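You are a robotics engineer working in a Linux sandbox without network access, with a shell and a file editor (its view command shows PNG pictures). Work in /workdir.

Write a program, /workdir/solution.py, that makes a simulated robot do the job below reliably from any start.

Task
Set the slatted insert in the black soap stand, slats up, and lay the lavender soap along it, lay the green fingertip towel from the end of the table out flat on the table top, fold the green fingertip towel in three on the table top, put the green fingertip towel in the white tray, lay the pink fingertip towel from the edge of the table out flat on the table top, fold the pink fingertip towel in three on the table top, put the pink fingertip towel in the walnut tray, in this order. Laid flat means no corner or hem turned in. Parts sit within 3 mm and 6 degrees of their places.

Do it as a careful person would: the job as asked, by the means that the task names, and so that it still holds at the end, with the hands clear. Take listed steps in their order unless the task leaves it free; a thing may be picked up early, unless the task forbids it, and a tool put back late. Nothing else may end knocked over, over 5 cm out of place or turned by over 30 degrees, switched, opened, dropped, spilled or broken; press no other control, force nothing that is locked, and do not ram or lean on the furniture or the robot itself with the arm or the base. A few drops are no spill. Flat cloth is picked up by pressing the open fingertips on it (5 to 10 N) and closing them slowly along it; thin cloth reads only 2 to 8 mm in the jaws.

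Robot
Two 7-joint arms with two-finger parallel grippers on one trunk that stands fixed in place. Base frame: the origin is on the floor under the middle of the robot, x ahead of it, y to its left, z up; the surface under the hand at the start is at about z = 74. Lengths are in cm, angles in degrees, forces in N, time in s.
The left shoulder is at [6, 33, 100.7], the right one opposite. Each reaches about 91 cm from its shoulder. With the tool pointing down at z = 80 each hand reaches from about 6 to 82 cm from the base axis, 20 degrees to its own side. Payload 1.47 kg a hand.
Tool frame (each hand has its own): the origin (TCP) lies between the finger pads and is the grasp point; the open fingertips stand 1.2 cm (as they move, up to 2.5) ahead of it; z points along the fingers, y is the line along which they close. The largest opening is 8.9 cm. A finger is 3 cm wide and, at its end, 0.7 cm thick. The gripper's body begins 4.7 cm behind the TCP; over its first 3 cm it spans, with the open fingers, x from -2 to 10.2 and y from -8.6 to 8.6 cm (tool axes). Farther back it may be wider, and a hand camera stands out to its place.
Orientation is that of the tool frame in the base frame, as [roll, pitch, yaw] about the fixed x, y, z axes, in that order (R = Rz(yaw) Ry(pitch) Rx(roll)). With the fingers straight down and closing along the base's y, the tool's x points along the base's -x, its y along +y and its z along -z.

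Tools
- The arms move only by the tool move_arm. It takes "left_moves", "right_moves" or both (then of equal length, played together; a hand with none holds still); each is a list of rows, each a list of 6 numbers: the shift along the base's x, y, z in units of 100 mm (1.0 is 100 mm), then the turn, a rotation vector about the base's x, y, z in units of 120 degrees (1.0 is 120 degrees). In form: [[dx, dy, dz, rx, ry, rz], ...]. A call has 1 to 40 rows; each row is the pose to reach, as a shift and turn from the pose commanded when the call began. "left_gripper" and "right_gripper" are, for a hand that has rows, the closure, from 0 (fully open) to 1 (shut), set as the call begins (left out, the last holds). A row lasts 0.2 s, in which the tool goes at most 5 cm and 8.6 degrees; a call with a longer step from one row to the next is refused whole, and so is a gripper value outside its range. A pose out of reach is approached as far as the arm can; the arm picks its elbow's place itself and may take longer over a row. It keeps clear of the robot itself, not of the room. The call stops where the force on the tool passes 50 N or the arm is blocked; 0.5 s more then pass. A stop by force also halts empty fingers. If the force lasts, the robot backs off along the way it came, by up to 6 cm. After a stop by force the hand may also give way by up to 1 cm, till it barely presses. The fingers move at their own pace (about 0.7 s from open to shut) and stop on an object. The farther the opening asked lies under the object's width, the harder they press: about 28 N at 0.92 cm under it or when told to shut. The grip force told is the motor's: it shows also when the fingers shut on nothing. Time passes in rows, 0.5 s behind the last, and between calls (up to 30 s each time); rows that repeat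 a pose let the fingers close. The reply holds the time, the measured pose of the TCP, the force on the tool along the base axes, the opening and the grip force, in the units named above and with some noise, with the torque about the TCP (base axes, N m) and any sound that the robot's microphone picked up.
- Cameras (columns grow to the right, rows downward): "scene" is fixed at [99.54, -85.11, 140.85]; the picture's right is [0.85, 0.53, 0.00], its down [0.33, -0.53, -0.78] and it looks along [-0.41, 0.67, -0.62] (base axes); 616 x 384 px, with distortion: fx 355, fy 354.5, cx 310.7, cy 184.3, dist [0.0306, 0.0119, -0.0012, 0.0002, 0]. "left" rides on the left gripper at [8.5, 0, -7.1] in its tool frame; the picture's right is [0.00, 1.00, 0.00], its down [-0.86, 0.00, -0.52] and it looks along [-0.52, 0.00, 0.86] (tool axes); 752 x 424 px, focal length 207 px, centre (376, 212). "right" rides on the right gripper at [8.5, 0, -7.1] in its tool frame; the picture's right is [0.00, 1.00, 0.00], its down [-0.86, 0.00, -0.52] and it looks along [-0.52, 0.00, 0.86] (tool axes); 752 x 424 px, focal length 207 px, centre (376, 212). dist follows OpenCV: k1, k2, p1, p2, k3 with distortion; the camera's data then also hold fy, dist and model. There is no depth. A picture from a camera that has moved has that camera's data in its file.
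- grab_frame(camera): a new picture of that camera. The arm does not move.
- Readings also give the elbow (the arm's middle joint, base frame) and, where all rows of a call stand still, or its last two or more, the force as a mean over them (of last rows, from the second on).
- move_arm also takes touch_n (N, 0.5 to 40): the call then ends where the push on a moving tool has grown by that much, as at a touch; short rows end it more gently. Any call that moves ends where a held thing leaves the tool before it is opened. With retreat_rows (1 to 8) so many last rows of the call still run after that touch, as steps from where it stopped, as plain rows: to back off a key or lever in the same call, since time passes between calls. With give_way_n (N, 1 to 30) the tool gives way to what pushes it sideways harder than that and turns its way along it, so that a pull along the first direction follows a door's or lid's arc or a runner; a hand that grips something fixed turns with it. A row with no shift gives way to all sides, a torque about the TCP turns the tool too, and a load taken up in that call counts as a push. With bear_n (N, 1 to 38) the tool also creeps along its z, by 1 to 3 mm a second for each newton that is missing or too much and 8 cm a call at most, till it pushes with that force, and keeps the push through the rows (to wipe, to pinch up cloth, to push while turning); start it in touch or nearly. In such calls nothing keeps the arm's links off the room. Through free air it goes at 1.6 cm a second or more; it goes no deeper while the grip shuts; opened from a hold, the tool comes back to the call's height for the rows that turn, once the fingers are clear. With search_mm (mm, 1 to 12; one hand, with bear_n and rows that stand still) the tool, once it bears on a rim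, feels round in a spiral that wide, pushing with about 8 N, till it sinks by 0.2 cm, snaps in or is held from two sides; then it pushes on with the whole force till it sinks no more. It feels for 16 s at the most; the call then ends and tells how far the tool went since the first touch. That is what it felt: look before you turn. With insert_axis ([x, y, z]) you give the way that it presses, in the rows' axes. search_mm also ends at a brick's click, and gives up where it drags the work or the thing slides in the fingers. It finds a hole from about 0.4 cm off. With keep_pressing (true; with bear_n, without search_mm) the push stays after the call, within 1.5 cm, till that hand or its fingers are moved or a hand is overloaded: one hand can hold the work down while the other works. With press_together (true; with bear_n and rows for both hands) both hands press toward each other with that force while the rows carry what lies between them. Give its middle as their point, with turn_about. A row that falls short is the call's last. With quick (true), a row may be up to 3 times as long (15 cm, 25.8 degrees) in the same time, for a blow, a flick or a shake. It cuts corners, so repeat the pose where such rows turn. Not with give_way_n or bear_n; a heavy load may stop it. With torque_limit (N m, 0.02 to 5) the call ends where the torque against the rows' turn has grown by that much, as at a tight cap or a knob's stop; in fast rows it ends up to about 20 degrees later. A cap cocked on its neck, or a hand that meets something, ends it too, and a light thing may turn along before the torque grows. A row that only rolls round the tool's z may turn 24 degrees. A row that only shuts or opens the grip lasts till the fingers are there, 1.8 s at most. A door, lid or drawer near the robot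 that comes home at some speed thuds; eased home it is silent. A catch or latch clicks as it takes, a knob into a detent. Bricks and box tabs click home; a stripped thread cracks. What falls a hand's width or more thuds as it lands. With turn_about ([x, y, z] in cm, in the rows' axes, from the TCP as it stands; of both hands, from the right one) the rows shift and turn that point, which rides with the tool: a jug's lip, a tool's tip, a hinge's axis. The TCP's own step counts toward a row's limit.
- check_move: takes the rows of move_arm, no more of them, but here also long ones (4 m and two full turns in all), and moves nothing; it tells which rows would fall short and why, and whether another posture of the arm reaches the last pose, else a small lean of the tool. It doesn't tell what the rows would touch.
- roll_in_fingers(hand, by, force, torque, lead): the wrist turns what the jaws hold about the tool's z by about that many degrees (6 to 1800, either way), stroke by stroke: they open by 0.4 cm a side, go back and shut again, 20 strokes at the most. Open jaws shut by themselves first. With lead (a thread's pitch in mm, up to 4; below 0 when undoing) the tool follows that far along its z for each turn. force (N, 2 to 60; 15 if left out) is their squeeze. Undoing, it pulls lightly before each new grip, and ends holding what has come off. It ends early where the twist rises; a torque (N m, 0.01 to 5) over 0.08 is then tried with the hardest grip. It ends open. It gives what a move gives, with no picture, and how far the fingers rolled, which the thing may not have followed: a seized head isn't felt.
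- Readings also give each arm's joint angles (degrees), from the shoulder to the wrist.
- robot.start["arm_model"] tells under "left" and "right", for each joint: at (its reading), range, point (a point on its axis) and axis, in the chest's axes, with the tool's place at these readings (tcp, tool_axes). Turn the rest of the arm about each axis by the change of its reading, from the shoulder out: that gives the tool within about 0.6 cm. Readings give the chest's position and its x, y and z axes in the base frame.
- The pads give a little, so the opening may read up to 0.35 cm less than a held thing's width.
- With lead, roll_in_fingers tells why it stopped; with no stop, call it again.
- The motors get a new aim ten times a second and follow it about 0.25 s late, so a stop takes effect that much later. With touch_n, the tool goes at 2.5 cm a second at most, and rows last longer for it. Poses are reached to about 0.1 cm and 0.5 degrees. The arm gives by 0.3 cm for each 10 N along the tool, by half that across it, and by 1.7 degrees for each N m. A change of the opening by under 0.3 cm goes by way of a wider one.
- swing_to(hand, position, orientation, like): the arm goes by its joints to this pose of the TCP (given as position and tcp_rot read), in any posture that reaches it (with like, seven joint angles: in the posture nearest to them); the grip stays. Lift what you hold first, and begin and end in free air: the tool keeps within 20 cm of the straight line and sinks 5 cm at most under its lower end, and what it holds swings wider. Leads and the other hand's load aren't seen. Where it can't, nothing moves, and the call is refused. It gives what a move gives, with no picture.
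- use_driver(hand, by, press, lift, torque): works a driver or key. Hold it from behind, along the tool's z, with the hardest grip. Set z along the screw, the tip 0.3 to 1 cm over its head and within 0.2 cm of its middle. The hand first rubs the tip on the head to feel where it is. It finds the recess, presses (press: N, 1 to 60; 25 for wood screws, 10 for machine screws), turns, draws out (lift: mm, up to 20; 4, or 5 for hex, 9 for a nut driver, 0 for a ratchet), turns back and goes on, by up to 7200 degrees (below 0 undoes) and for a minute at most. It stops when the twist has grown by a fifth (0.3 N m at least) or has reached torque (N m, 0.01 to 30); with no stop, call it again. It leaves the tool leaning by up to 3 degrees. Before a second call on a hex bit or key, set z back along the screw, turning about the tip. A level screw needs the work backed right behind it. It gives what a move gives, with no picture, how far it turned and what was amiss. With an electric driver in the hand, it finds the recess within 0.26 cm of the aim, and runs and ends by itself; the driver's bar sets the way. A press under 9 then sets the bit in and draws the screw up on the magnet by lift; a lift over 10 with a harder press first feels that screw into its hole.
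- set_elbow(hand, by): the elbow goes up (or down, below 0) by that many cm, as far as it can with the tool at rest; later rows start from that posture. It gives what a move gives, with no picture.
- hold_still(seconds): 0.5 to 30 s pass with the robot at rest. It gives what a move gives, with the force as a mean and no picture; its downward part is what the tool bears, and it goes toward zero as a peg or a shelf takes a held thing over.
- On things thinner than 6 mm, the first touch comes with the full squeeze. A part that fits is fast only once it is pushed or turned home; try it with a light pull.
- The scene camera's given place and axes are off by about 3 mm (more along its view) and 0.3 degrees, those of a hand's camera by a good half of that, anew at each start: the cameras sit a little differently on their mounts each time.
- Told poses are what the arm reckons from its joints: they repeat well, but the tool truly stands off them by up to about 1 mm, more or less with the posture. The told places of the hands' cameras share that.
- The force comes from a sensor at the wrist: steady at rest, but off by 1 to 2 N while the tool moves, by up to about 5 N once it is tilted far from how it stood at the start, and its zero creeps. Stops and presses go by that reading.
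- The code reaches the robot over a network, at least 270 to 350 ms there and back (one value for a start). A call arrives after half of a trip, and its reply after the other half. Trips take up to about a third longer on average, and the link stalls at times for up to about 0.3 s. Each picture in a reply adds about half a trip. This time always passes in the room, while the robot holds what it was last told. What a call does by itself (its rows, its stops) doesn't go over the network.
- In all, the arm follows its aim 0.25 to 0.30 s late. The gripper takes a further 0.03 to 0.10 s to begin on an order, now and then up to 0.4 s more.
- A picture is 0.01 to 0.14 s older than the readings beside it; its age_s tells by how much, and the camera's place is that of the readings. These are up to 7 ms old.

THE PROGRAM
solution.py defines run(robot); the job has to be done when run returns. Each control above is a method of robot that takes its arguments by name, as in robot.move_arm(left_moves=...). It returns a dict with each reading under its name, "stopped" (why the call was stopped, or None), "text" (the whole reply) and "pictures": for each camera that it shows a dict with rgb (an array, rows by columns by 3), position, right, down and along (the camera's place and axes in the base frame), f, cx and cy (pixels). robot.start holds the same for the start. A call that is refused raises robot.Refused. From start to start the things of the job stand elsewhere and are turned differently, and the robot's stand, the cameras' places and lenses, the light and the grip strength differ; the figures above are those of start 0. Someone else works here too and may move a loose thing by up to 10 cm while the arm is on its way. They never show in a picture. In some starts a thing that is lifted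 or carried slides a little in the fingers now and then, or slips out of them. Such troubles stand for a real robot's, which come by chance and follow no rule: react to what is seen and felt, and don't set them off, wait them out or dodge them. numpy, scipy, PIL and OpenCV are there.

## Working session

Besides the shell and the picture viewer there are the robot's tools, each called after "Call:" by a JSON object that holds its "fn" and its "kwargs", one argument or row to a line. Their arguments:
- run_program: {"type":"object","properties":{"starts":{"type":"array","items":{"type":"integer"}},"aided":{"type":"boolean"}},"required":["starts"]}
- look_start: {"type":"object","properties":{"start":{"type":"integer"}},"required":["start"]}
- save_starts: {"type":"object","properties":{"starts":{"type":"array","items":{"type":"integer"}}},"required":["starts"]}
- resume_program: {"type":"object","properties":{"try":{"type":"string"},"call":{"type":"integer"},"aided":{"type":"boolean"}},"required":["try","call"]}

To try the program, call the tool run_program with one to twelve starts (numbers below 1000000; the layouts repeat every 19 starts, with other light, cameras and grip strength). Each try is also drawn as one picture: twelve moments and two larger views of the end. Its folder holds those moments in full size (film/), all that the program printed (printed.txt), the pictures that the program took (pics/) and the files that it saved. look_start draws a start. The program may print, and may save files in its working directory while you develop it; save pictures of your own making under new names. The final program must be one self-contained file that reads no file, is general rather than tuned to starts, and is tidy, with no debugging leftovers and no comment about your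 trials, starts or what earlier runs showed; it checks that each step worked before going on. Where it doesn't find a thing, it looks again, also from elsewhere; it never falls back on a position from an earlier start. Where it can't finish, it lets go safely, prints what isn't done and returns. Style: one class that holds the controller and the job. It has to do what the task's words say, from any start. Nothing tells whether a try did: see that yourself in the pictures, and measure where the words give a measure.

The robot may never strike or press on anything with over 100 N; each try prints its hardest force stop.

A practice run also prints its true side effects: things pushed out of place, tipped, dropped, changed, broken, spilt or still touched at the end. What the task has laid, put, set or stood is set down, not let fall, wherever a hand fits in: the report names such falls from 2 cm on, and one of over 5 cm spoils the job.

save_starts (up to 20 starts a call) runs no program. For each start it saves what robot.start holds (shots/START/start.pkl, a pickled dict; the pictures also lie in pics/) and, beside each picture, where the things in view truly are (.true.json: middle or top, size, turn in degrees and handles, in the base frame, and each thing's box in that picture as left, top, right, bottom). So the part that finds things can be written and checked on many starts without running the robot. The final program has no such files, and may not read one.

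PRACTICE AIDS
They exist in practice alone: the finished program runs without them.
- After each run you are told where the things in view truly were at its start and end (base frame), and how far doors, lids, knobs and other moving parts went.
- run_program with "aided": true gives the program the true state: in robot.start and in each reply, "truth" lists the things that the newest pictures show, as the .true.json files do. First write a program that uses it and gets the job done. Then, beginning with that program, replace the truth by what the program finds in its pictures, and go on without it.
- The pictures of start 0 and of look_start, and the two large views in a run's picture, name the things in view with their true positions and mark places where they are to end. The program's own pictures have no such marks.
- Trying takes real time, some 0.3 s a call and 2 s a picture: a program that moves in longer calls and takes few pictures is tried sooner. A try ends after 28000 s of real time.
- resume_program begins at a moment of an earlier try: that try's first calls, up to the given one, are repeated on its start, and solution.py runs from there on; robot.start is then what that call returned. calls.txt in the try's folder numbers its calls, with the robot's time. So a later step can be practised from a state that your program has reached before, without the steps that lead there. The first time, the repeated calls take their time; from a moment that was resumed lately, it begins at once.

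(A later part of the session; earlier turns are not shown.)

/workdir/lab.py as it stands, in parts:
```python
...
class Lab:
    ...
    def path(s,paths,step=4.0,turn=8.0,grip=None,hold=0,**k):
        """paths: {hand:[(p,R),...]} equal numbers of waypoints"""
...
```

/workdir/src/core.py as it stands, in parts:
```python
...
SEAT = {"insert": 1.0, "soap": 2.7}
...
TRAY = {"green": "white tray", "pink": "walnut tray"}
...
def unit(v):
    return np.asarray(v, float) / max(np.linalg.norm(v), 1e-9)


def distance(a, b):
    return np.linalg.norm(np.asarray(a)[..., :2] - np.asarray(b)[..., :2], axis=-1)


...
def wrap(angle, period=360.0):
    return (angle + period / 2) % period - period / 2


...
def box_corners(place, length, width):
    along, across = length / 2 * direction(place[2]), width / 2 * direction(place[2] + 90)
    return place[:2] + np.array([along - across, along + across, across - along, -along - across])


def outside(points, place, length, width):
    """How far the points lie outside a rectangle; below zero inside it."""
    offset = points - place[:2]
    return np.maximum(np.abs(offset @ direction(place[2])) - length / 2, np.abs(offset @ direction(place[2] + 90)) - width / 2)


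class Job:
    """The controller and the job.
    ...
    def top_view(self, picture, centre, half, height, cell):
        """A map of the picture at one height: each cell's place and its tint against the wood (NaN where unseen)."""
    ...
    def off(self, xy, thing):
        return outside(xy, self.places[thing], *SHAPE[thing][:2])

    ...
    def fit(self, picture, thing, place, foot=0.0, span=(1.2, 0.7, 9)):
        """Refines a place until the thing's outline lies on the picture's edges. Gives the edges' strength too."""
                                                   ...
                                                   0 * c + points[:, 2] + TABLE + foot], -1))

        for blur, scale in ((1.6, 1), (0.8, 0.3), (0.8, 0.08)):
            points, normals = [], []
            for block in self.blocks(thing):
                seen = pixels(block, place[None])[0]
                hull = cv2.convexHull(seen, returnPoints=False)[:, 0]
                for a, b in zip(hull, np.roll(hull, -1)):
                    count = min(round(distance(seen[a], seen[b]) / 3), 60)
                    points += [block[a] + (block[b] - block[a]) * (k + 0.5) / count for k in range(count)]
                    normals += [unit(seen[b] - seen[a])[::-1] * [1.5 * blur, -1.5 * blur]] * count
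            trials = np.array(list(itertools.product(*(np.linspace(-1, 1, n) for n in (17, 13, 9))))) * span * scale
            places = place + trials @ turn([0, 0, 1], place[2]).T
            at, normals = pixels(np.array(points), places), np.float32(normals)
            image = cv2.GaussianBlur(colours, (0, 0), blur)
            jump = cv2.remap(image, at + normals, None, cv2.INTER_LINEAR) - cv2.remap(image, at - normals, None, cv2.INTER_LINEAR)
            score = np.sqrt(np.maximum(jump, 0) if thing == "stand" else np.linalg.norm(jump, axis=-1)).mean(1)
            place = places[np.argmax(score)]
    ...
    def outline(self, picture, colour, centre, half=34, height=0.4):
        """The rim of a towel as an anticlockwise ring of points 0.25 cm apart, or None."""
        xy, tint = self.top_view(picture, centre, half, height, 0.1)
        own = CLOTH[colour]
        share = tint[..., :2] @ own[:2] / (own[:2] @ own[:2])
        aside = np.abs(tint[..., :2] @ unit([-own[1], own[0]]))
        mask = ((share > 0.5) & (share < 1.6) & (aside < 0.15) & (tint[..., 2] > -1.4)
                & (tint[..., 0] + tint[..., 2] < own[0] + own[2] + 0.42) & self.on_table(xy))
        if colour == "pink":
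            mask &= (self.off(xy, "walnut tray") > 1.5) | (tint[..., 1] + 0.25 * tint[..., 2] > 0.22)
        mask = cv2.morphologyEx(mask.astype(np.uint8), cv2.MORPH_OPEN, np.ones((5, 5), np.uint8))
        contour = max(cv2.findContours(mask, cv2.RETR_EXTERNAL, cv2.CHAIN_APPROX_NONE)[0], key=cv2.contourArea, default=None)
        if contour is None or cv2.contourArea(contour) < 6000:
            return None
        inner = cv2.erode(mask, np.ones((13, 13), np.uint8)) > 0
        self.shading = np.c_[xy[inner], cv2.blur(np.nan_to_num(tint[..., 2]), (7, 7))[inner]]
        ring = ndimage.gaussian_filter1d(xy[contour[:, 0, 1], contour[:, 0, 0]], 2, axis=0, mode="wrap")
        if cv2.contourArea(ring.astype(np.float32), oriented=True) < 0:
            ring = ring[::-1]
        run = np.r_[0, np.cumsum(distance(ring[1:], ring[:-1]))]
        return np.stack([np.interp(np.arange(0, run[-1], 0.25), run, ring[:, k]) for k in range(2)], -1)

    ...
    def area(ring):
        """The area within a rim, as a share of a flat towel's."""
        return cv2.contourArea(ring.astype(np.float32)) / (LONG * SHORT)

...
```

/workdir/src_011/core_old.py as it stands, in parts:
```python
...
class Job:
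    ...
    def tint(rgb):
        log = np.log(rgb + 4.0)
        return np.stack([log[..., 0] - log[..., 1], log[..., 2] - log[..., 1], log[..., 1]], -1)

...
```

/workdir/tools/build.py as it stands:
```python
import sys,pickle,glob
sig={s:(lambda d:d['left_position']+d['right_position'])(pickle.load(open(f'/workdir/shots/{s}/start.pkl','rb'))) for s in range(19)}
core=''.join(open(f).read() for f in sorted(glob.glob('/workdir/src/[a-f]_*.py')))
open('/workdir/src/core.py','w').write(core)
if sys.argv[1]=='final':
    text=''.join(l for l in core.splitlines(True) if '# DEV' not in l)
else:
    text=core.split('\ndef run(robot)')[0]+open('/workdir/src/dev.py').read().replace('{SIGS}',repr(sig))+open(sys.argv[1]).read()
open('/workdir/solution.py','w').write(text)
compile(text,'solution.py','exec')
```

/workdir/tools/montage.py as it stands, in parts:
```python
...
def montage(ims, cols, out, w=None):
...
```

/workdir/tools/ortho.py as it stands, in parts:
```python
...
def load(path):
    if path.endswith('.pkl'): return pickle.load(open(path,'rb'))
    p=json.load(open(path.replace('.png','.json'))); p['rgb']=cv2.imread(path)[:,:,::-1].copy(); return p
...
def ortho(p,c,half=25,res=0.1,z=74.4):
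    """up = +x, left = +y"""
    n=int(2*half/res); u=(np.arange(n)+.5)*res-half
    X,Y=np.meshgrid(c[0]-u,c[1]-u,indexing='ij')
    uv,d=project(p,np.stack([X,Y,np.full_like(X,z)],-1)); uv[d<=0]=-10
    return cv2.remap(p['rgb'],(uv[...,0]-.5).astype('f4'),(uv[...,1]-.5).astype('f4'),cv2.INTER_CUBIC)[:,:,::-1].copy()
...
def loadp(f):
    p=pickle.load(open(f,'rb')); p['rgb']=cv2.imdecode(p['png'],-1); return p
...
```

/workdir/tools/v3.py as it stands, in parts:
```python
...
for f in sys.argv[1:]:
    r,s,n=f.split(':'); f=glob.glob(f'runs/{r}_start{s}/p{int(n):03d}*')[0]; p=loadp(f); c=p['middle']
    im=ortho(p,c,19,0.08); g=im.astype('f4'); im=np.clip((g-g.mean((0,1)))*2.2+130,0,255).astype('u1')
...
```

View /workdir/view/a.png

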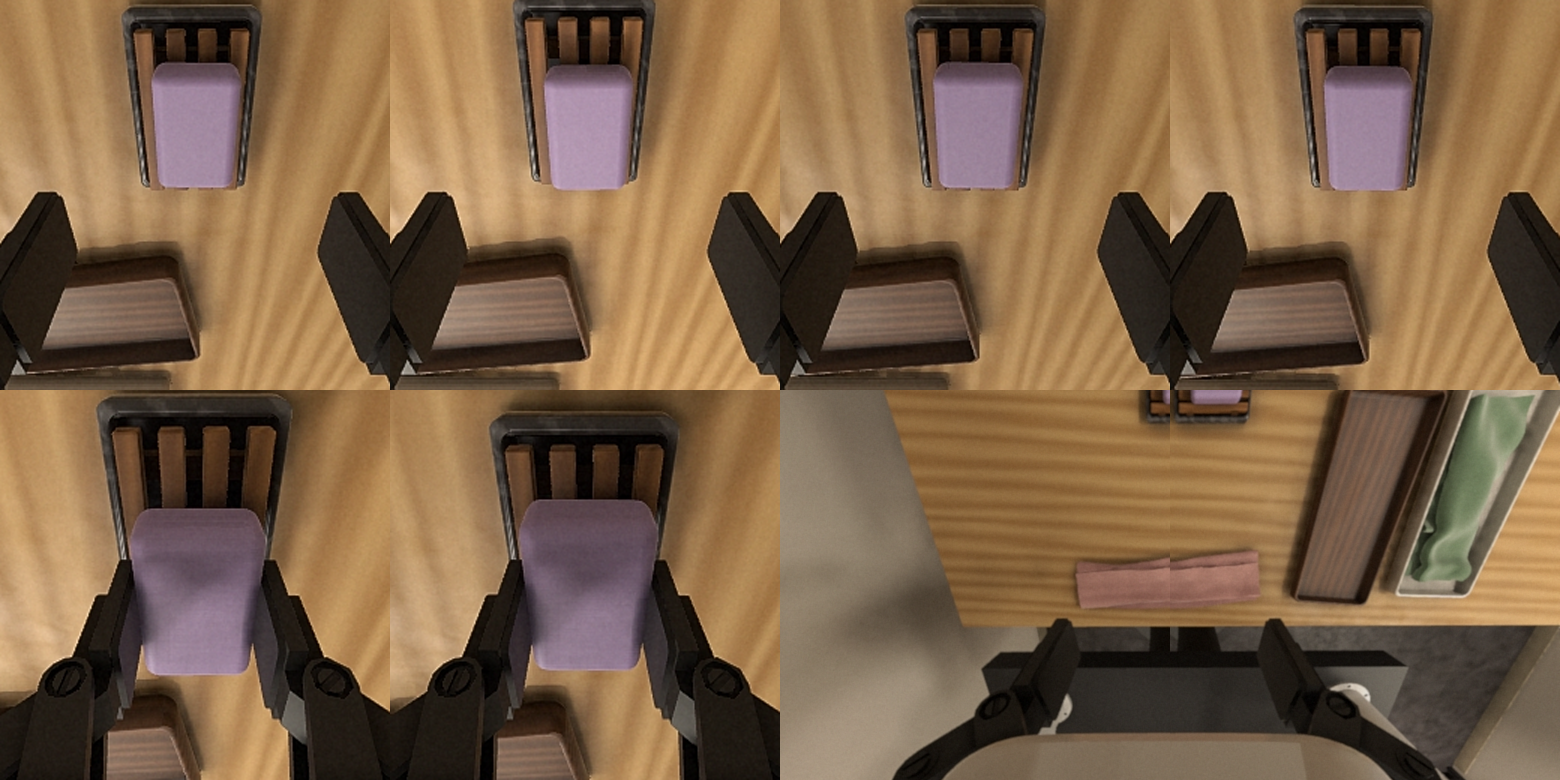

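```bash
cd /workdir; python3 - <<'E'
s=open('src/b_eye.py').read()
s=s.replace("""                    count = min(round(distance(seen[a], seen[b]) / 3), 60)
""","""                    hidden = thing == "stand" and self.one_end and unit(seen[b] - seen[a])[0] < -0.5    # the soap may cover this end
                    count = 0 if hidden else min(round(distance(seen[a], seen[b]) / 3), 60)
""")
open('src/b_eye.py','w').write(s)
E
python3 tools/build.py exp/e12.py; cat > tools/t_stand.py <<'E'
import sys,glob,pickle; sys.path.insert(0,'tools'); sys.path.insert(0,'src')
from ortho import loadp
from core import *
import core
J=Job.__new__(Job); J.log=lambda *a:None
rows=[]
for d in sorted(glob.glob('runs/01[013]_*')):
    n=0
    for f in sorted(glob.glob(d+'/p*.pkl')):
        p=pickle.load(open(f,'rb'))
        if p['who'][:2]!=['look_closely','inspect_stand']: continue
        T={t['name']:t for t in p['truth']}
        if 'soap stand' not in T or 'stand' not in p['places']: continue
        st=np.r_[T['soap stand']['centre'][:2],T['soap stand']['yaw']]; pl=p['places']['stand']
        if distance(pl,st)>1: continue
        n+=1
        if n>6: break
        p=loadp(f); J.bounds=p['bounds']
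        kind=sum(k in T and distance(T[k]['centre'],st)<2 for k in ('slatted insert','lavender soap'))
        r=[]
        for J.one_end in (False,True):
            sc,q=J.fit(p,'stand',pl); r+=[sc,*(q-st)[:2]]
        e=[np.nan]*2
        if kind:
            k,part=(('slatted insert','insert'),('lavender soap','soap'))[kind-1]; tr=np.r_[T[k]['centre'][:2],st[2]+wrap(T[k]['yaw']-st[2],180)]
            e=(J.fit(p,part,tr,SEAT[part],(1.5,.7,9))[1]-tr)[:2]
        rows.append([int(d.split('start')[1]),kind,*r,*e])
R=np.array(rows); np.save('view/stand.npy',R); np.set_printoptions(precision=2,suppress=True)
for k in range(3):
    r=R[R[:,1]==k]; print(k,len(r),'score',r[:,2].min().round(2),r[:,5].min().round(2))
    for name,e in (('full',r[:,3:5]),('one',r[:,6:8]),('part',r[:,8:10]),('part-full',r[:,8:10]-r[:,3:5]),('part-one',r[:,8:10]-r[:,6:8])):
        print('  ',name,'mean',e.mean(0),'sd',e.std(0),'max',np.abs(e).max(0))
E
time python3 tools/t_stand.py 2>&1 | grep -v nan
```

```text
0 51 score 0.97 1.03
   full mean [ 0.01 -0.01] sd [0.12 0.14] max [0.31 0.41]
   one mean [ 0.01 -0.01] sd [0.12 0.15] max [0.31 0.43]
1 78 score 0.88 0.95
   full mean [ 0.02 -0.  ] sd [0.14 0.16] max [0.35 0.43]
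   one mean [0.02 0.01] sd [0.14 0.17] max [0.36 0.43]
   part mean [ 0.01 -0.02] sd [0.14 0.17] max [0.35 0.4 ]
   part-full mean [-0.01 -0.01] sd [0.03 0.06] max [0.07 0.32]
   part-one mean [-0.01 -0.03] sd [0.03 0.08] max [0.07 0.34]
2 36 score 0.87 0.98
   full mean [ 0.05 -0.05] sd [0.14 0.22] max [0.35 0.57]
   one mean [0.05 0.02] sd [0.14 0.19] max [0.35 0.45]
   part mean [ 0.05 -0.02] sd [0.15 0.17] max [0.38 0.38]
   part-full mean [-0.01  0.03] sd [0.03 0.18] max [0.06 0.54]
   part-one mean [-0.01 -0.04] sd [0.03 0.12] max [0.06 0.54]
real	0m24.241s
user	0m22.629s
sys	0m3.794s
```

```bash
cd /workdir; python3 - <<'E'
import numpy as np
np.set_printoptions(precision=2,suppress=True,linewidth=160)
R=np.load('view/stand.npy')
for r in R:
    if r[1] and max(abs(r[9]-r[7]),abs(r[9]-r[4]))>0.14: print(r)
E
grep -n "in stand soap" runs/01[013]_start*/log.txt | awk '{print $1,$(NF-3),$(NF-2),$(NF-1),$NF}' | grep -v start69 | sed 's/runs.//; s/.log.txt//' | tr '\n' ';' | cut -c1-2500
```

```text
[39.    2.    0.98  0.16 -0.07  1.07  0.16  0.36  0.13  0.27]
[39.    2.    0.94  0.16  0.41  1.09  0.16  0.41  0.1   0.26]
[41.    1.    0.98 -0.14 -0.13  1.11 -0.15 -0.06 -0.16 -0.22]
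[41.    1.    0.98 -0.13 -0.09  1.13 -0.14 -0.03 -0.14 -0.18]
[42.    2.    1.13  0.12 -0.48  1.14  0.12 -0.45  0.15 -0.24]
[66.    2.    0.91 -0.08 -0.47  0.99 -0.08 -0.18 -0.14 -0.19]
[67.    2.    1.1   0.04  0.04  1.08  0.03  0.05  0.    0.19]
[69.    2.    0.92  0.14 -0.49  1.02  0.14  0.16  0.11 -0.04]
[69.    2.    0.89  0.1   0.18  1.04  0.1   0.18  0.12 -0.36]
[69.    2.    0.87  0.15  0.07  0.98  0.15  0.15  0.14 -0.02]
[70.    2.    1.07 -0.18 -0.57  1.17 -0.18  0.05 -0.19 -0.04]
[71.    1.    0.97 -0.15 -0.03  1.13 -0.15  0.02 -0.16 -0.13]
[71.    2.    1.14 -0.13 -0.01  1.2  -0.13  0.01 -0.09 -0.13]
[74.    1.    1.12  0.07 -0.08  1.22  0.08 -0.06  0.1  -0.4 ]
[74.    2.    1.26  0.06 -0.05  1.24  0.06 -0.04  0.07 -0.19]
010_start38:99:[ 1.28 [-0. 0.23 -0.31];010_start39:76:[ [ 0.07 0.33 -0.18];010_start39:92:[ [ 0.02 0.55 -0.36];010_start39:108:[ [-0.07 -0.04 0. ];010_start40:63:[ 1.4 [0.05 0.01 0.18];010_start42:63:[ [ 0.13 -0.06 0.18];010_start43:72:[ [ 0.14 -0.04 -0.18];010_start44:84:[ 1.07 [0.01 0.46 0.63];010_start45:124:[ [ 0.25 -0.15 0.72];010_start45:140:[ 1.17 [-0.15 -0.16 -0.09];010_start46:93:[ [-0.04 -0.16 0. ];010_start47:63:[ 0.13 -0.1 0. ];011_start57:76:[ [ 0.11 0.13 -0.49];011_start58:76:[ 1.23 [0.06 0.12 0.18];011_start59:63:[ [ 0.01 -0.07 0.68];011_start60:115:[ [0.01 0.07 0. ];011_start61:109:[ 0.14 -0.27 0. ];011_start62:72:[ [-0.03 -0.21 0. ];011_start63:63:[ 1.26 [-0.09 -0.02 -0.31];011_start64:147:[ 1.5 [-0.04 0.13 -0.31];011_start65:72:[ [ 0.13 -0.01 0.31];011_start66:63:[ [ 0.05 0.08 -0.31];011_start67:85:[ 1.17 [0.06 0.05 0.36];011_start68:63:[ [ 0.13 0.17 -0.18];013_start70:85:[ 1.18 [-0.11 0.54 0.18];013_start70:101:[ 1.19 [-0.03 -0.78 -0.49];013_start70:117:[ [ 0.05 0.11 -0.85];013_start70:350:[1826 [ 0.04 0.14 -0.67];013_start71:62:[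 [ 0.05 -0.22 -0.54];013_start71:280:[1550 [ 0.03 -0.13 -0.54];013_start72:97:[ [ 0.09 0.55 -0.18];013_start72:113:[ 0.07 -0.62 0. ];013_start72:129:[ [0.11 0.24 0. ];013_start72:145:[ [ 0.15 -0.03 0.36];013_start73:62:[ [0.12 0.1 0. ];013_start74:97:[ [ 0.02 -0.12 -0.31];013_start74:713:[3035 [ 0.01 -0.13 -0.31];013_start75:83:[ 1.15 [-0.01 0. 0.05];013_start75:393:[2123 0. -0.05 0. ];013_start76:78:[ [ 0.04 0.09 -0.31];013_start78:62:[ [ 0.02 -0.06 0.13];013_start80:62:[ 1.32 [0.02 0.02 0.31];013_start80:565:[3150 1.3 [0.03 0.1 0.31];013_start84:71:[ [ 0.19 -0.04 -0.18];013_start87:62:[ [ 0.28 0.07 -0.18];013_start87:78:[ [ 0.04 -0.02 -0.18];
```

```bash
cd /workdir; cat > tools/t_final.py <<'E'
import sys,glob,pickle,numpy as np
for d in sorted(glob.glob(sys.argv[1])):
    last=None
    for f in sorted(glob.glob(d+'/p*.pkl'))[::-1]:
        T={t['name']:t for t in pickle.load(open(f,'rb'))['truth'] or []}
        if all(k in T for k in ('soap stand','slatted insert','lavender soap')):
            s=np.array(T['soap stand']['centre'][:2])
            print(d[-2:],*[np.round(np.array(T[k]['centre'][:2])-s,1)+0 for k in ('slatted insert','lavender soap')],end='; '); break
E
python3 tools/t_final.py 'runs/01[013]_*'
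```

```text
38 [0.1 0.1] [0.  0.2]; 39 [0. 0.] [ 0. -1.]; 40 [ 0.1 -0.2] [0.1 0. ]; 41 [-0.1 -1. ] [ 9.2 -6. ]; 42 [ 0.1 -0.1] [ 0.1 -0.3]; 43 [0.1 0.2] [0.1 0.1]; 44 [ 0.  -0.1] [ 0.  -0.4]; 45 [ 0.  -0.1] [-0.1 -0.2]; 46 [0. 0.] [ 0.  -0.2]; 47 [0.  0.1] [ 0.1 -0.1]; 57 [0. 0.] [0.1 0.1]; 58 [0. 0.] [0.1 0.1]; 59 [ 0.  -0.1] [ 0.  -0.1]; 60 [0. 0.] [0. 0.]; 61 [ 0.1 -0.2] [ 0.2 -0.4]; 62 [ 0.  -0.1] [ 0.  -0.2]; 63 [0. 0.] [-0.1 -0.1]; 64 [0.  0.1] [0.  0.1]; 65 [0.1 0. ] [0.1 0. ]; 66 [0.1 0. ] [ 0.1 -0.2]; 67 [0. 0.] [ 0.1 -0.1]; 68 [0.1 0.1] [0.2 0.1]; 69 [ 0.  -0.1] [0.2 0.2]; 70 [0. 0.] [0.  0.1]; 71 [0. 0.] [ 0.  -0.1]; 72 [0.  0.1] [0.2 0. ]; 73 [0.1 0. ] [0.1 0.1]; 74 [0.  0.1] [0. 0.]; 75 [ 0.  -0.1] [ 0.  -0.1]; 76 [0. 0.] [0.1 0.1]; 78 [ 0.1 -0.1] [ 0.  -0.2]; 80 [0.  0.1] [0. 0.]; 84 [0.1 0.1] [0.2 0.1]; 87 [ 0.1 -0.1] [ 0.  -0.1]; 
```

```bash
cd /workdir; cat > tools/t_wal.py <<'E'
import sys,glob,pickle; sys.path.insert(0,'tools'); sys.path.insert(0,'src')
from ortho import loadp
from core import *
np.set_printoptions(precision=2,suppress=True,linewidth=200)
J=Job.__new__(Job); J.log=lambda *a:None
for d in sorted(glob.glob('runs/013_*')):
    out={}
    for f in sorted(glob.glob(d+'/p*right.pkl')):
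        p=pickle.load(open(f,'rb'))
        if 'walnut tray' not in p['places'] or p['middle'] is None: continue
        T=[t for t in p['truth'] if t['name']=='walnut tray']
        if not T: continue
        pl=np.r_[T[0]['centre'][:2],T[0]['yaw']]
        tw=[t for t in p['truth'] if 'towel' in t['name'] and distance(t['centre'],pl)<6]
        top=p['who'][0]=='look_at_tray' and distance(p['position'],pl)<10
        key='full' if top and tw else 'top' if top else 'side' if p['who'][0]=='survey' and not tw and distance(p['position'],pl)>20 else None
        if key is None or key in out: continue
        p=loadp(f); xy,t=J.top_view(p,pl,20,1.5,0.2)
        m=outside(xy,pl,30,10)<0 if key!='full' else outside(xy,np.r_[tw[0]['centre'][:2],pl[2]],22,4)<0
        t=t[m]; t=t[~np.isnan(t[:,0])]
        if len(t): out[key]=(np.median(t,0),np.percentile(t[:,1]+.25*t[:,2],[5,95]),np.percentile(t@[1,1,.25],[5,95]))
    print(d[-2:],*[f"{k} {v[0]} {v[1]} {v[2]} |" for k,v in sorted(out.items())])
E
python3 tools/t_wal.py
```

```text
69
70 full [0.04 0.36 0.13] [0.35 0.41] [0.4  0.44] | side [-0.02  0.24 -0.31] [0.12 0.2 ] [0.1  0.17] | top [ 0.04  0.19 -0.43] [0.03 0.13] [0.07 0.16] |
71 full [0.05 0.36 0.05] [0.31 0.41] [0.4  0.45] | side [-0.03  0.25 -0.26] [0.15 0.21] [0.13 0.18] | top [ 0.03  0.2  -0.41] [0.07 0.13] [0.1  0.16] |
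72 side [-0.02  0.24 -0.3 ] [0.11 0.2 ] [0.1  0.17] |
73 full [0.05 0.35 0.09] [0.29 0.4 ] [0.38 0.44] | side [-0.03  0.24 -0.24] [0.14 0.2 ] [0.01 0.16] | top [ 0.05  0.18 -0.45] [0.03 0.1 ] [0.07 0.14] |
74 full [0.05 0.34 0.1 ] [0.35 0.37] [0.4  0.42] | side [-0.03  0.23 -0.25] [0.11 0.2 ] [0.1  0.15] | top [ 0.03  0.2  -0.41] [0.07 0.13] [0.1  0.15] |
75 full [0.06 0.35 0.01] [0.27 0.38] [0.37 0.43] | side [-0.02  0.22 -0.3 ] [0.12 0.17] [0.1  0.13] | top [ 0.04  0.2  -0.46] [0.05 0.12] [0.09 0.14] |
76 full [ 0.05  0.35 -0.  ] [0.14 0.39] [0.27 0.42] | side [-0.02  0.24 -0.34] [0.13 0.18] [0.11 0.16] | top [ 0.04  0.18 -0.42] [0.03 0.11] [0.07 0.14] |
78 side [-0.02  0.24 -0.3 ] [0.12 0.19] [0.08 0.17] | top [ 0.03  0.21 -0.45] [0.05 0.14] [0.09 0.17] |
80 full [0.04 0.34 0.15] [0.34 0.39] [0.39 0.42] | side [-0.03  0.23 -0.26] [0.14 0.19] [0.12 0.16] | top [ 0.04  0.19 -0.41] [0.04 0.13] [0.09 0.16] |
84 full [0.05 0.35 0.05] [0.31 0.4 ] [0.4  0.43] | side [-0.03  0.24 -0.3 ] [0.13 0.19] [0.1  0.16] | top [ 0.03  0.2  -0.44] [0.05 0.13] [0.08 0.14] |
87 full [0.05 0.36 0.11] [0.32 0.41] [0.4  0.45] | side [-0.02  0.25 -0.28] [0.14 0.21] [0.12 0.18] | top [ 0.02  0.22 -0.42] [0.07 0.15] [0.1  0.17] |
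```

```bash
cd /workdir; python3 - <<'E'
s=open('src/b_eye.py').read()
s=s.replace("""(self.off(xy, "walnut tray") > 1.5) | (tint[..., 1] + 0.25 * tint[..., 2] > 0.22)""","""(self.off(xy, "walnut tray") > 3) | (tint @ [1, 1, 0.25] > 0.27)""")
s=s.replace('thing == "stand" and self.one_end and unit','thing == "stand" and unit')
open('src/b_eye.py','w').write(s)
E
python3 tools/build.py exp/e12.py; cat > tools/t_ring.py <<'E'
import sys,glob,pickle; sys.path.insert(0,'tools'); sys.path.insert(0,'src')
from ortho import loadp
from core import *
np.set_printoptions(precision=1,suppress=True,linewidth=200)
J=Job.__new__(Job); J.log=lambda *a:None; n=0
for d in sorted(glob.glob(sys.argv[1])):
    for f in sorted(glob.glob(d+'/p*.pkl')):
        p=pickle.load(open(f,'rb'))
        if p['colour']!='pink' or not (p['who'][0]=='survey' or 'lies_in_tray' in p['who']): continue
        p=loadp(f); J.bounds=p['bounds']; J.places=p['places']; c=np.array(p['position'][:2])-[5,0]
        ring=J.outline(p,'pink',c); n+=1
        tw=[t for t in p['truth'] if 'towel' in t['name']]
        if ring is None:
            if any(distance(t['centre'],c)<15 for t in tw): print(f[9:],'none')
            continue
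        e=[(cv2.convexHull(np.float32(t['corners'])[:,:2]),t) for t in tw]
        worst=min(max(-cv2.pointPolygonTest(h,tuple(map(float,q)),True) for q in ring[::6]) for h,t in e) if e else 99
        inside=(J.off(ring,'walnut tray')<0).mean()
        if worst>5 and inside>0.02: print(f[9:],p['who'][:2],round(worst,1),round(inside,2),round(J.area(ring),2))
print(n)
E
time python3 tools/t_ring.py 'runs/013_*'
```

```text
Traceback (most recent call last):
  File "/workdir/tools/t_ring.py", line 16, in <module>
    e=[(cv2.convexHull(np.float32(t['corners'])[:,:2]),t) for t in tw]
        ~~~~~~~~~~~~~~^^^^^^^^^^^^^^^^^^^^^^^^^^^^^^^^
cv2.error: OpenCV(4.12.0) /io/opencv/modules/imgproc/src/convhull.cpp:143: error: (-215:Assertion failed) total >= 0 && (depth == CV_32F || depth == CV_32S) in function 'convexHull'


real	0m0.544s
user	0m0.629s
sys	0m0.089s
```

```bash
cd /workdir; sed -i "s/np.float32(t\['corners'\])\[:,:2\]/np.float32(t['corners'])[:,:2].copy()/" tools/t_ring.py; time python3 tools/t_ring.py 'runs/013_*'
```

```text
start76/p434_right.pkl ['look_at_tray', 'lies_in_tray'] 6.1 0.69 0.52
start76/p436_right.pkl ['survey', 'lay_flat'] 6.0 0.71 0.52
start76/p494_right.pkl ['look_at_tray', 'lies_in_tray'] 5.2 0.74 0.46
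start80/p329_right.pkl ['look_at_tray', 'lies_in_tray'] 5.8 0.59 0.48
start87/p330_right.pkl ['look_at_tray', 'lies_in_tray'] 5.1 0.73 0.45
start87/p495_right.pkl ['look_at_tray', 'lies_in_tray'] 6.1 0.68 0.43
start87/p497_right.pkl ['survey', 'lay_flat'] 5.6 0.69 0.43
428
real	0m38.503s
user	0m34.851s
sys	0m4.475s
```

```bash
cd /workdir; cat > tools/v7.py <<'E'
# usage: v7.py colour RUN:START:CALL ... -> top view with the ring
import sys,glob,pickle; sys.path.insert(0,'tools'); sys.path.insert(0,'src')
from ortho import loadp,ortho; from montage import montage
from core import *
J=Job.__new__(Job); J.log=lambda *a:None; ims=[]
for f in sys.argv[2:]:
    r,s,n=f.split(':'); p=loadp(glob.glob(f'runs/{r}_start{s}/p{int(n):03d}*')[0]); J.bounds=p['bounds']; J.places=p['places']; c=np.array(p['position'][:2])-[5,0]
    ring=J.outline(p,sys.argv[1],c); im=ortho(p,c,30,0.15)
    px=lambda q:np.int32(np.c_[c[1]-q[:,1]+30,c[0]-q[:,0]+30]/0.15)
    if ring is not None: cv2.polylines(im,[px(ring)],True,(0,255,255),1)
    for t in TRAY.values(): cv2.polylines(im,[px(box_corners(J.places[t],34.5,14.5))],True,(255,0,0),1)
    cv2.putText(im,f,(3,14),0,.5,(255,255,255),1); ims.append(im)
montage(ims,4,'view/a.png')
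E
python3 tools/v7.py pink 013:76:434 013:76:494 013:80:329 013:87:330 013:78:251 013:70:257 013:74:580 013:71:205
```

```text
(no output)
```

View /workdir/view/a.png

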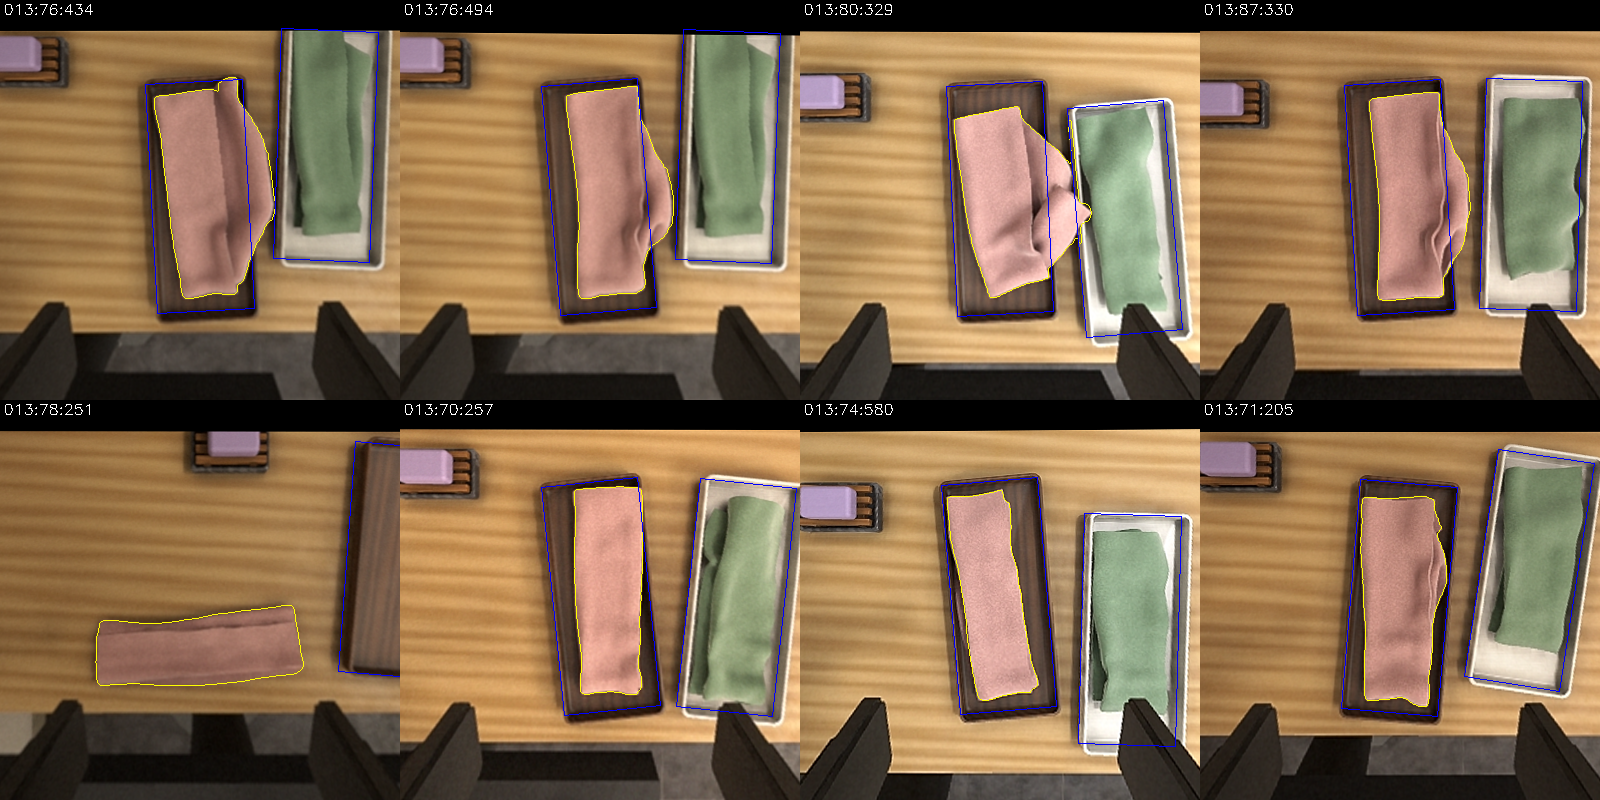

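```bash
cd /workdir; grep -n "stopped" runs/013_start*/log.txt | grep -v TOUCH | sed 's/runs.013_//; s/.log.txt:[0-9]*:\[ *[0-9]* *[0-9.]*//' | sed 's/ F\[[^]]*\]//g; s/the held thing left the tool.*/LEFT/; s/stopped in row//' | cut -c1-150 | awk '{k=($0 ~ /LEFT/)?1:0; if(k) c[$4]++; else print} END{for(i in c) print i,c[i]}'
```

```text
start72 #635] mv pinch<pinch_either_way 3 R[38.6, -31.0, 0.7] g0.0 stops so far: 1, the hardest at 50 N |  1 (right hand): the force on the tool passe
start72 #862] mv pinch<pinch_either_way 3 R[67.9, -27.2, 0.6] g0.0 stops so far: 2, the hardest at 50 N |  1 (right hand): the force on the tool passe
start73 #159] mv pinch<pinch_either_way 3 R[41.9, -31.9, 0.7] g1.59 stops so far: 1, the hardest at 50 N |  1 (right hand): the force on the tool pass
start73 #277] mv pinch<pinch_either_way 3 R[36.2, -30.9, 0.6] g0.0 stops so far: 2, the hardest at 50 N |  1 (right hand): the force on the tool passe
start73 #538] mv pinch<pinch_either_way 3 R[53.1, -27.8, 2.6] g0.0 stops so far: 3, the hardest at 50 N |  1 (right hand): the force on the tool passe
start75 #216] mv travel<pinch 11 L[32.1, 8.3, 26.6] g4.51 R[42.0, -58.3, 25.0] g4.51 the left forearm leant on something, up to 32 N | stops so far: 1
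start78 #391] mv pinch<pinch_either_way 3 R[44.2, -24.2, 0.5] g0.0 stops so far: 1, the hardest at 50 N |  1 (right hand): the force on the tool passe
start80 #117] mv travel<pinch 11 R[36.1, -33.2, 2.5] g4.51 stops so far: 1, the hardest at 50 N |  11 (right hand): the force on the tool passed its l
start80 #132] mv pinch<pinch_either_way 3 R[38.5, -29.2, 0.6] g0.0 stops so far: 2, the hardest at 50 N |  1 (right hand): the force on the tool passe
start84 #436] mv pinch<pinch_either_way 3 L[38.4, -15.9, 0.5] g0.0 stops so far: 1, the hardest at 50 N |  1 (left hand): the force on the tool passed
start87 #251] mv pinch<pinch_either_way 3 R[36.5, -19.3, 0.7] g0.0 stops so far: 1, the hardest at 50 N |  1 (right hand): the force on the tool passe
carry<trail 4
carry_part<set_in_stand 1
carry<draw_taut 1
```

```bash
cd /workdir; python3 tools/v2.py 12 160 '^survey' runs/013_start72
```

```text
(no output)
```

View /workdir/view/a.png

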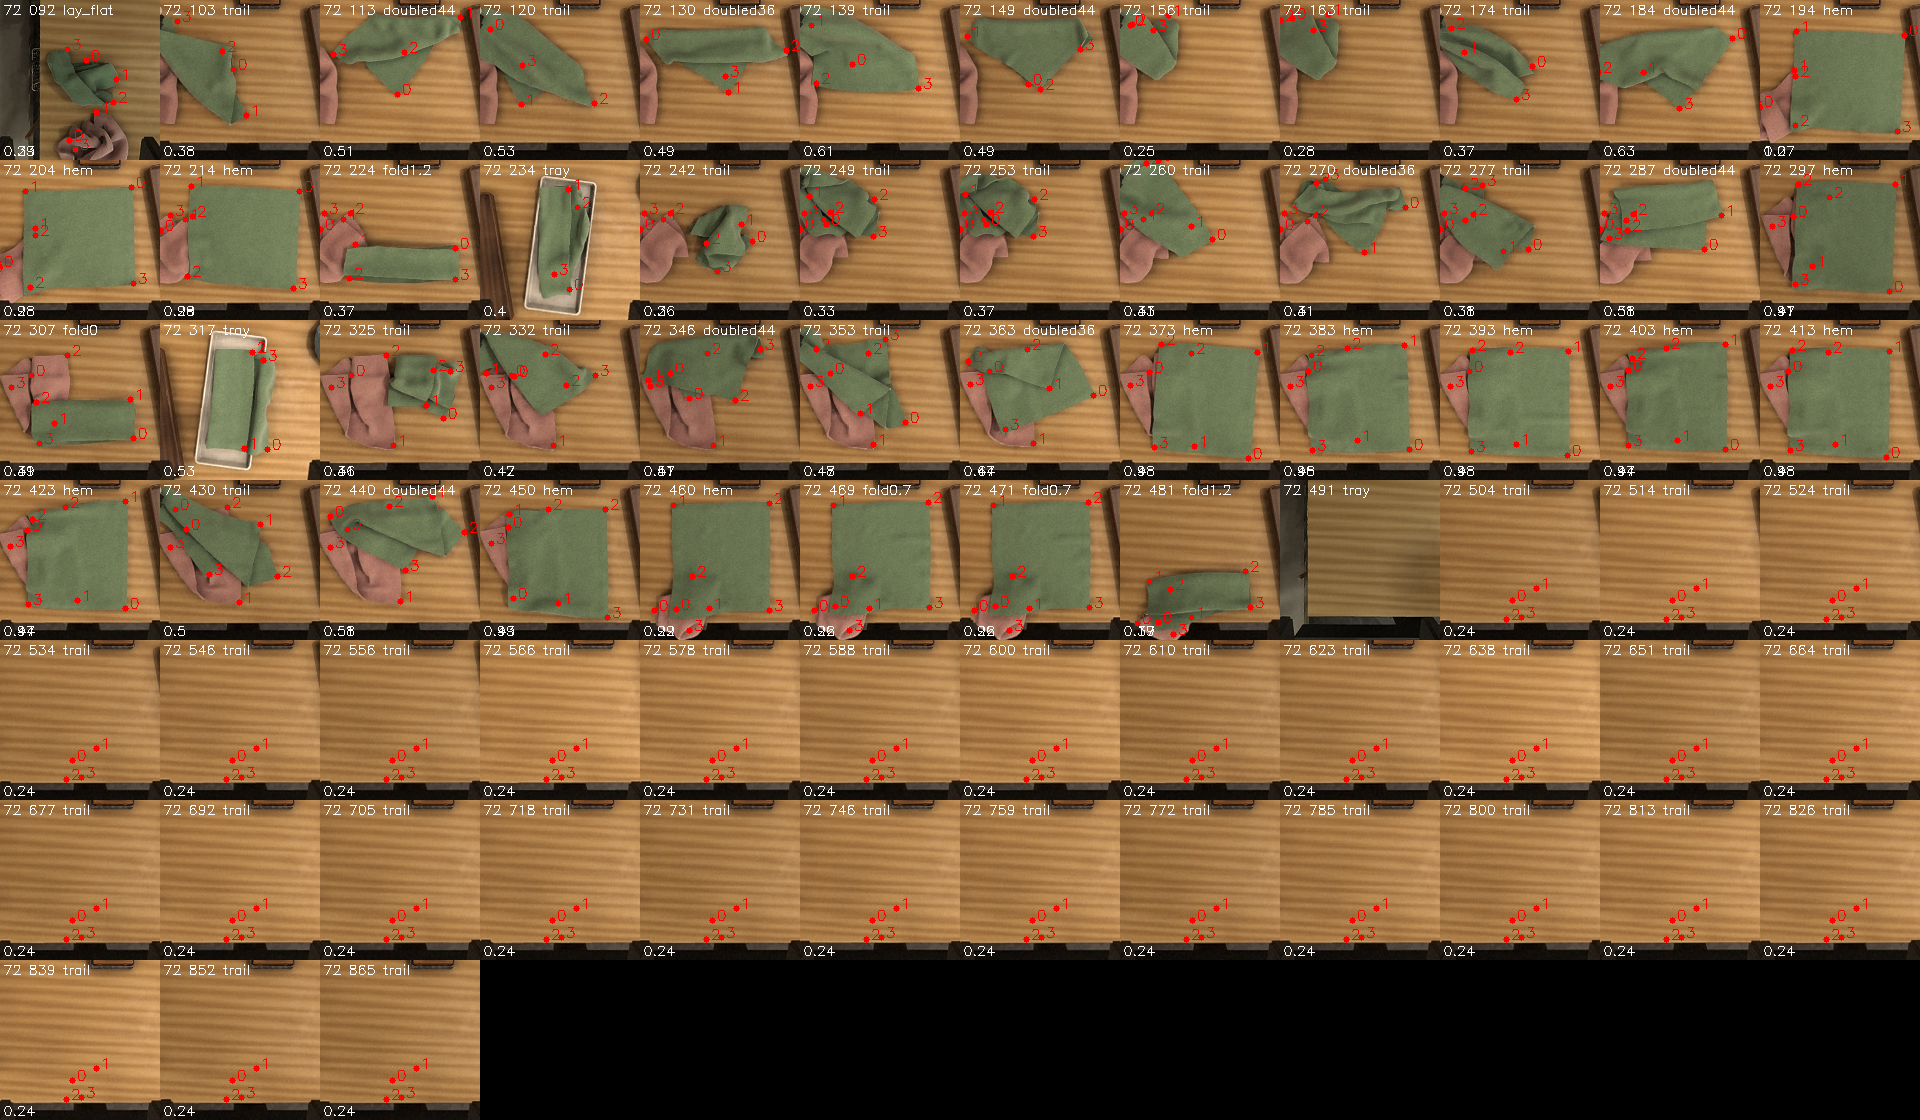

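```bash
cd /workdir; cat > tools/t_pinkmove.py <<'E'
import sys,glob,pickle; sys.path.insert(0,'src')
from core import *
for d in sorted(glob.glob(sys.argv[1])):
    first=None; worst=0; n=0
    for f in sorted(glob.glob(d+'/p*.pkl')):
        p=pickle.load(open(f,'rb'))
        if p['colour']=='pink': break
        if 'pink' not in p['places'] or p['middle'] is None: continue
        tw=[t for t in p['truth'] if 'towel' in t['name']]
        if first is None:
            c=p['places']['pink'].mean(0); t=min(tw,key=lambda t:distance(t['centre'],c),default=None)
            if t is None or distance(t['centre'],c)>7: continue
            first=last=np.array(t['own_corners']); gap=p['places']['pink'][:,1].min()-p['middle'][1]
        if len(tw)==2:
            last=min((np.array(t['own_corners']) for t in tw),key=lambda c:np.abs(c-last).sum()); worst=max(worst,distance(last,first).mean()); n+=1
    if first is not None: print(d[-2:],'gap %.1f moved %.1f'%(gap,worst),end='; ')
E
python3 tools/t_pinkmove.py 'runs/01[013]_*'; echo; grep -h "#21[3-9]\]" runs/013_start75/log.txt | cut -c1-330; grep -h "#11[3-8]\]\|#13[0-2]\]" runs/013_start80/log.txt | cut -c1-200;  grep -h "#24[89]\]\|#25[01]\]" runs/013_start87/log.txt | cut -c1-200
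```

```text
[1589 559.0 #213] pic right look_at_tray<lies_in_tray<put_away []
[1590 559.0 #213] in tray? 0.32 -1.24
[1590 559.0 #213] strip? [26.9 11.5] 0.36
[1590 559.0 #213] DONE lay out, fold and put away the green towel
[1591 561.8 #214] mv travel<survey 5 L[32.6, 8.6, 28.0] F[0.6, 0.5, -0.1] g8.9 R[42.0, -58.3, 25.0] F[-0.5, -0.2, -0.2] g8.83 the left forearm leant on something, up to 7 N
[1592 561.8 #215] pic left survey<lay_flat<put_away []
[1592 561.8 #215] flat? [14.2  9.8 18.2 15.4] 4.1 0.34
[1594 564.7 #216] mv travel<pinch 11 L[32.1, 8.3, 26.6] F[0.4, -0.1, -0.5] g4.51 R[42.0, -58.3, 25.0] F[-0.6, -0.3, 0.1] g4.51 the left forearm leant on something, up to 32 N | stops so far: 1 | stopped in row 4 (left hand): the arm was blocked
[1597 567.2 #217] swing_to time: 567.2 | left_position: [43.97, 21.89, 103.98] | left_tcp_r None
[1599 569.3 #218] swing_to time: 569.3 | left_position: [43.97, 21.92, 103.99] | left_tcp_r None
[1602 573.3 #219] mv travel<pinch 11 L[25.4, 3.0, 5.0] F[0.1, 0.2, -0.2] g4.51 R[42.1, -58.3, 25.1] F[-0.7, 0.0, -0.1] g4.51 stops so far: 1
[ 857 275.5 #113] mv carry<trail 19 L[27.8, -19.3, 37.9] F[0.0, 0.1, 0.5] g0.44 
[ 876 279.5 #114] mv carry<trail 16 L[53.8, 17.7, 7.9] F[-0.3, -0.2, 0.5] g0.48 
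[ 890 282.5 #115] mv travel<survey 10 R[38.4, -0.2, 28.0] F[-0.2, 0.2, 0.4] g8.89 
[ 893 282.5 #116] pic right survey<open_out<lay_flat [([[46.8, 11.8, 75.7], [48.3, 10.9, 75.7], [38.1, 11.7, 74.3], [44.4, 11.7, 74.3]], 0.17)]
[ 893 282.5 #116] trailed 58.0 81
[ 913 286.4 #117] mv travel<pinch 11 R[36.1, -33.2, 2.5] F[0.0, -0.4, 0.4] g4.51 stops so far: 1, the hardest at 50 N | stopped in row 11 (right hand): the force on the tool passed its limit at 50 N (
[ 934 289.8 #118] mv travel<pinch 13 R[36.6, -33.0, 2.4] F[0.8, -0.4, 7.7] g4.6 stops so far: 1, the hardest at 50 N
[1019 318.2 #130] mv travel<pinch 13 L[42.0, 37.7, 25.0] F[0.2, 0.2, 0.1] g4.51 R[38.6, -29.1, 5.8] F[-0.2, -0.1, 0.3] g4.51 stops so far: 1, the hardest at 50 N
[1023 321.7 #131] mv pinch<pinch_either_way 13 R[38.5, -29.2, 0.5] F[0.3, -0.2, 0.7] g4.51 stops so far: 1, the hardest at 50 N | stopped in row 13 (right hand): TOUCH
[1025 323.1 #132] mv pinch<pinch_either_way 3 R[38.5, -29.2, 0.6] F[-0.1, 0.1, 0.2] g0.0 stops so far: 2, the hardest at 50 N | stopped in row 1 (right hand): the force on the tool passed its limit at
[1660 628.0 #248] pic right survey<lay_flat<put_away [([[38.9, 7.4, 74.3], [42.9, 0.5, 74.6], [53.7, 3.4, 74.3], [32.6, 2.5, 74.3]], 0.25)]
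[1660 628.0 #248] flat? [ 9.8 31.6  9.7 32.2] 5.3 0.34
[1664 632.3 #249] mv travel<pinch 13 L[42.0, 47.7, 25.0] F[-0.1, 0.8, 0.4] g4.47 R[36.6, -19.5, 6.0] F[-0.8, -0.3, -0.4] g4.53 
[1667 635.8 #250] mv pinch<pinch_either_way 13 R[36.5, -19.3, 0.5] F[-0.8, -1.1, 0.2] g4.53 stopped in row 13 (right hand): TOUCH
[1669 637.1 #251] mv pinch<pinch_either_way 3 R[36.5, -19.3, 0.7] F[-1.0, -0.7, -0.3] g0.0 stops so far: 1, the hardest at 50 N | stopped in row 1 (right hand): the force on the tool passed its limit Traceback (most recent call last):
  File "/workdir/tools/t_pinkmove.py", line 7, in <module>
    if p['colour']=='pink': break
       ~^^^^^^^^^^
KeyError: 'colour'
```

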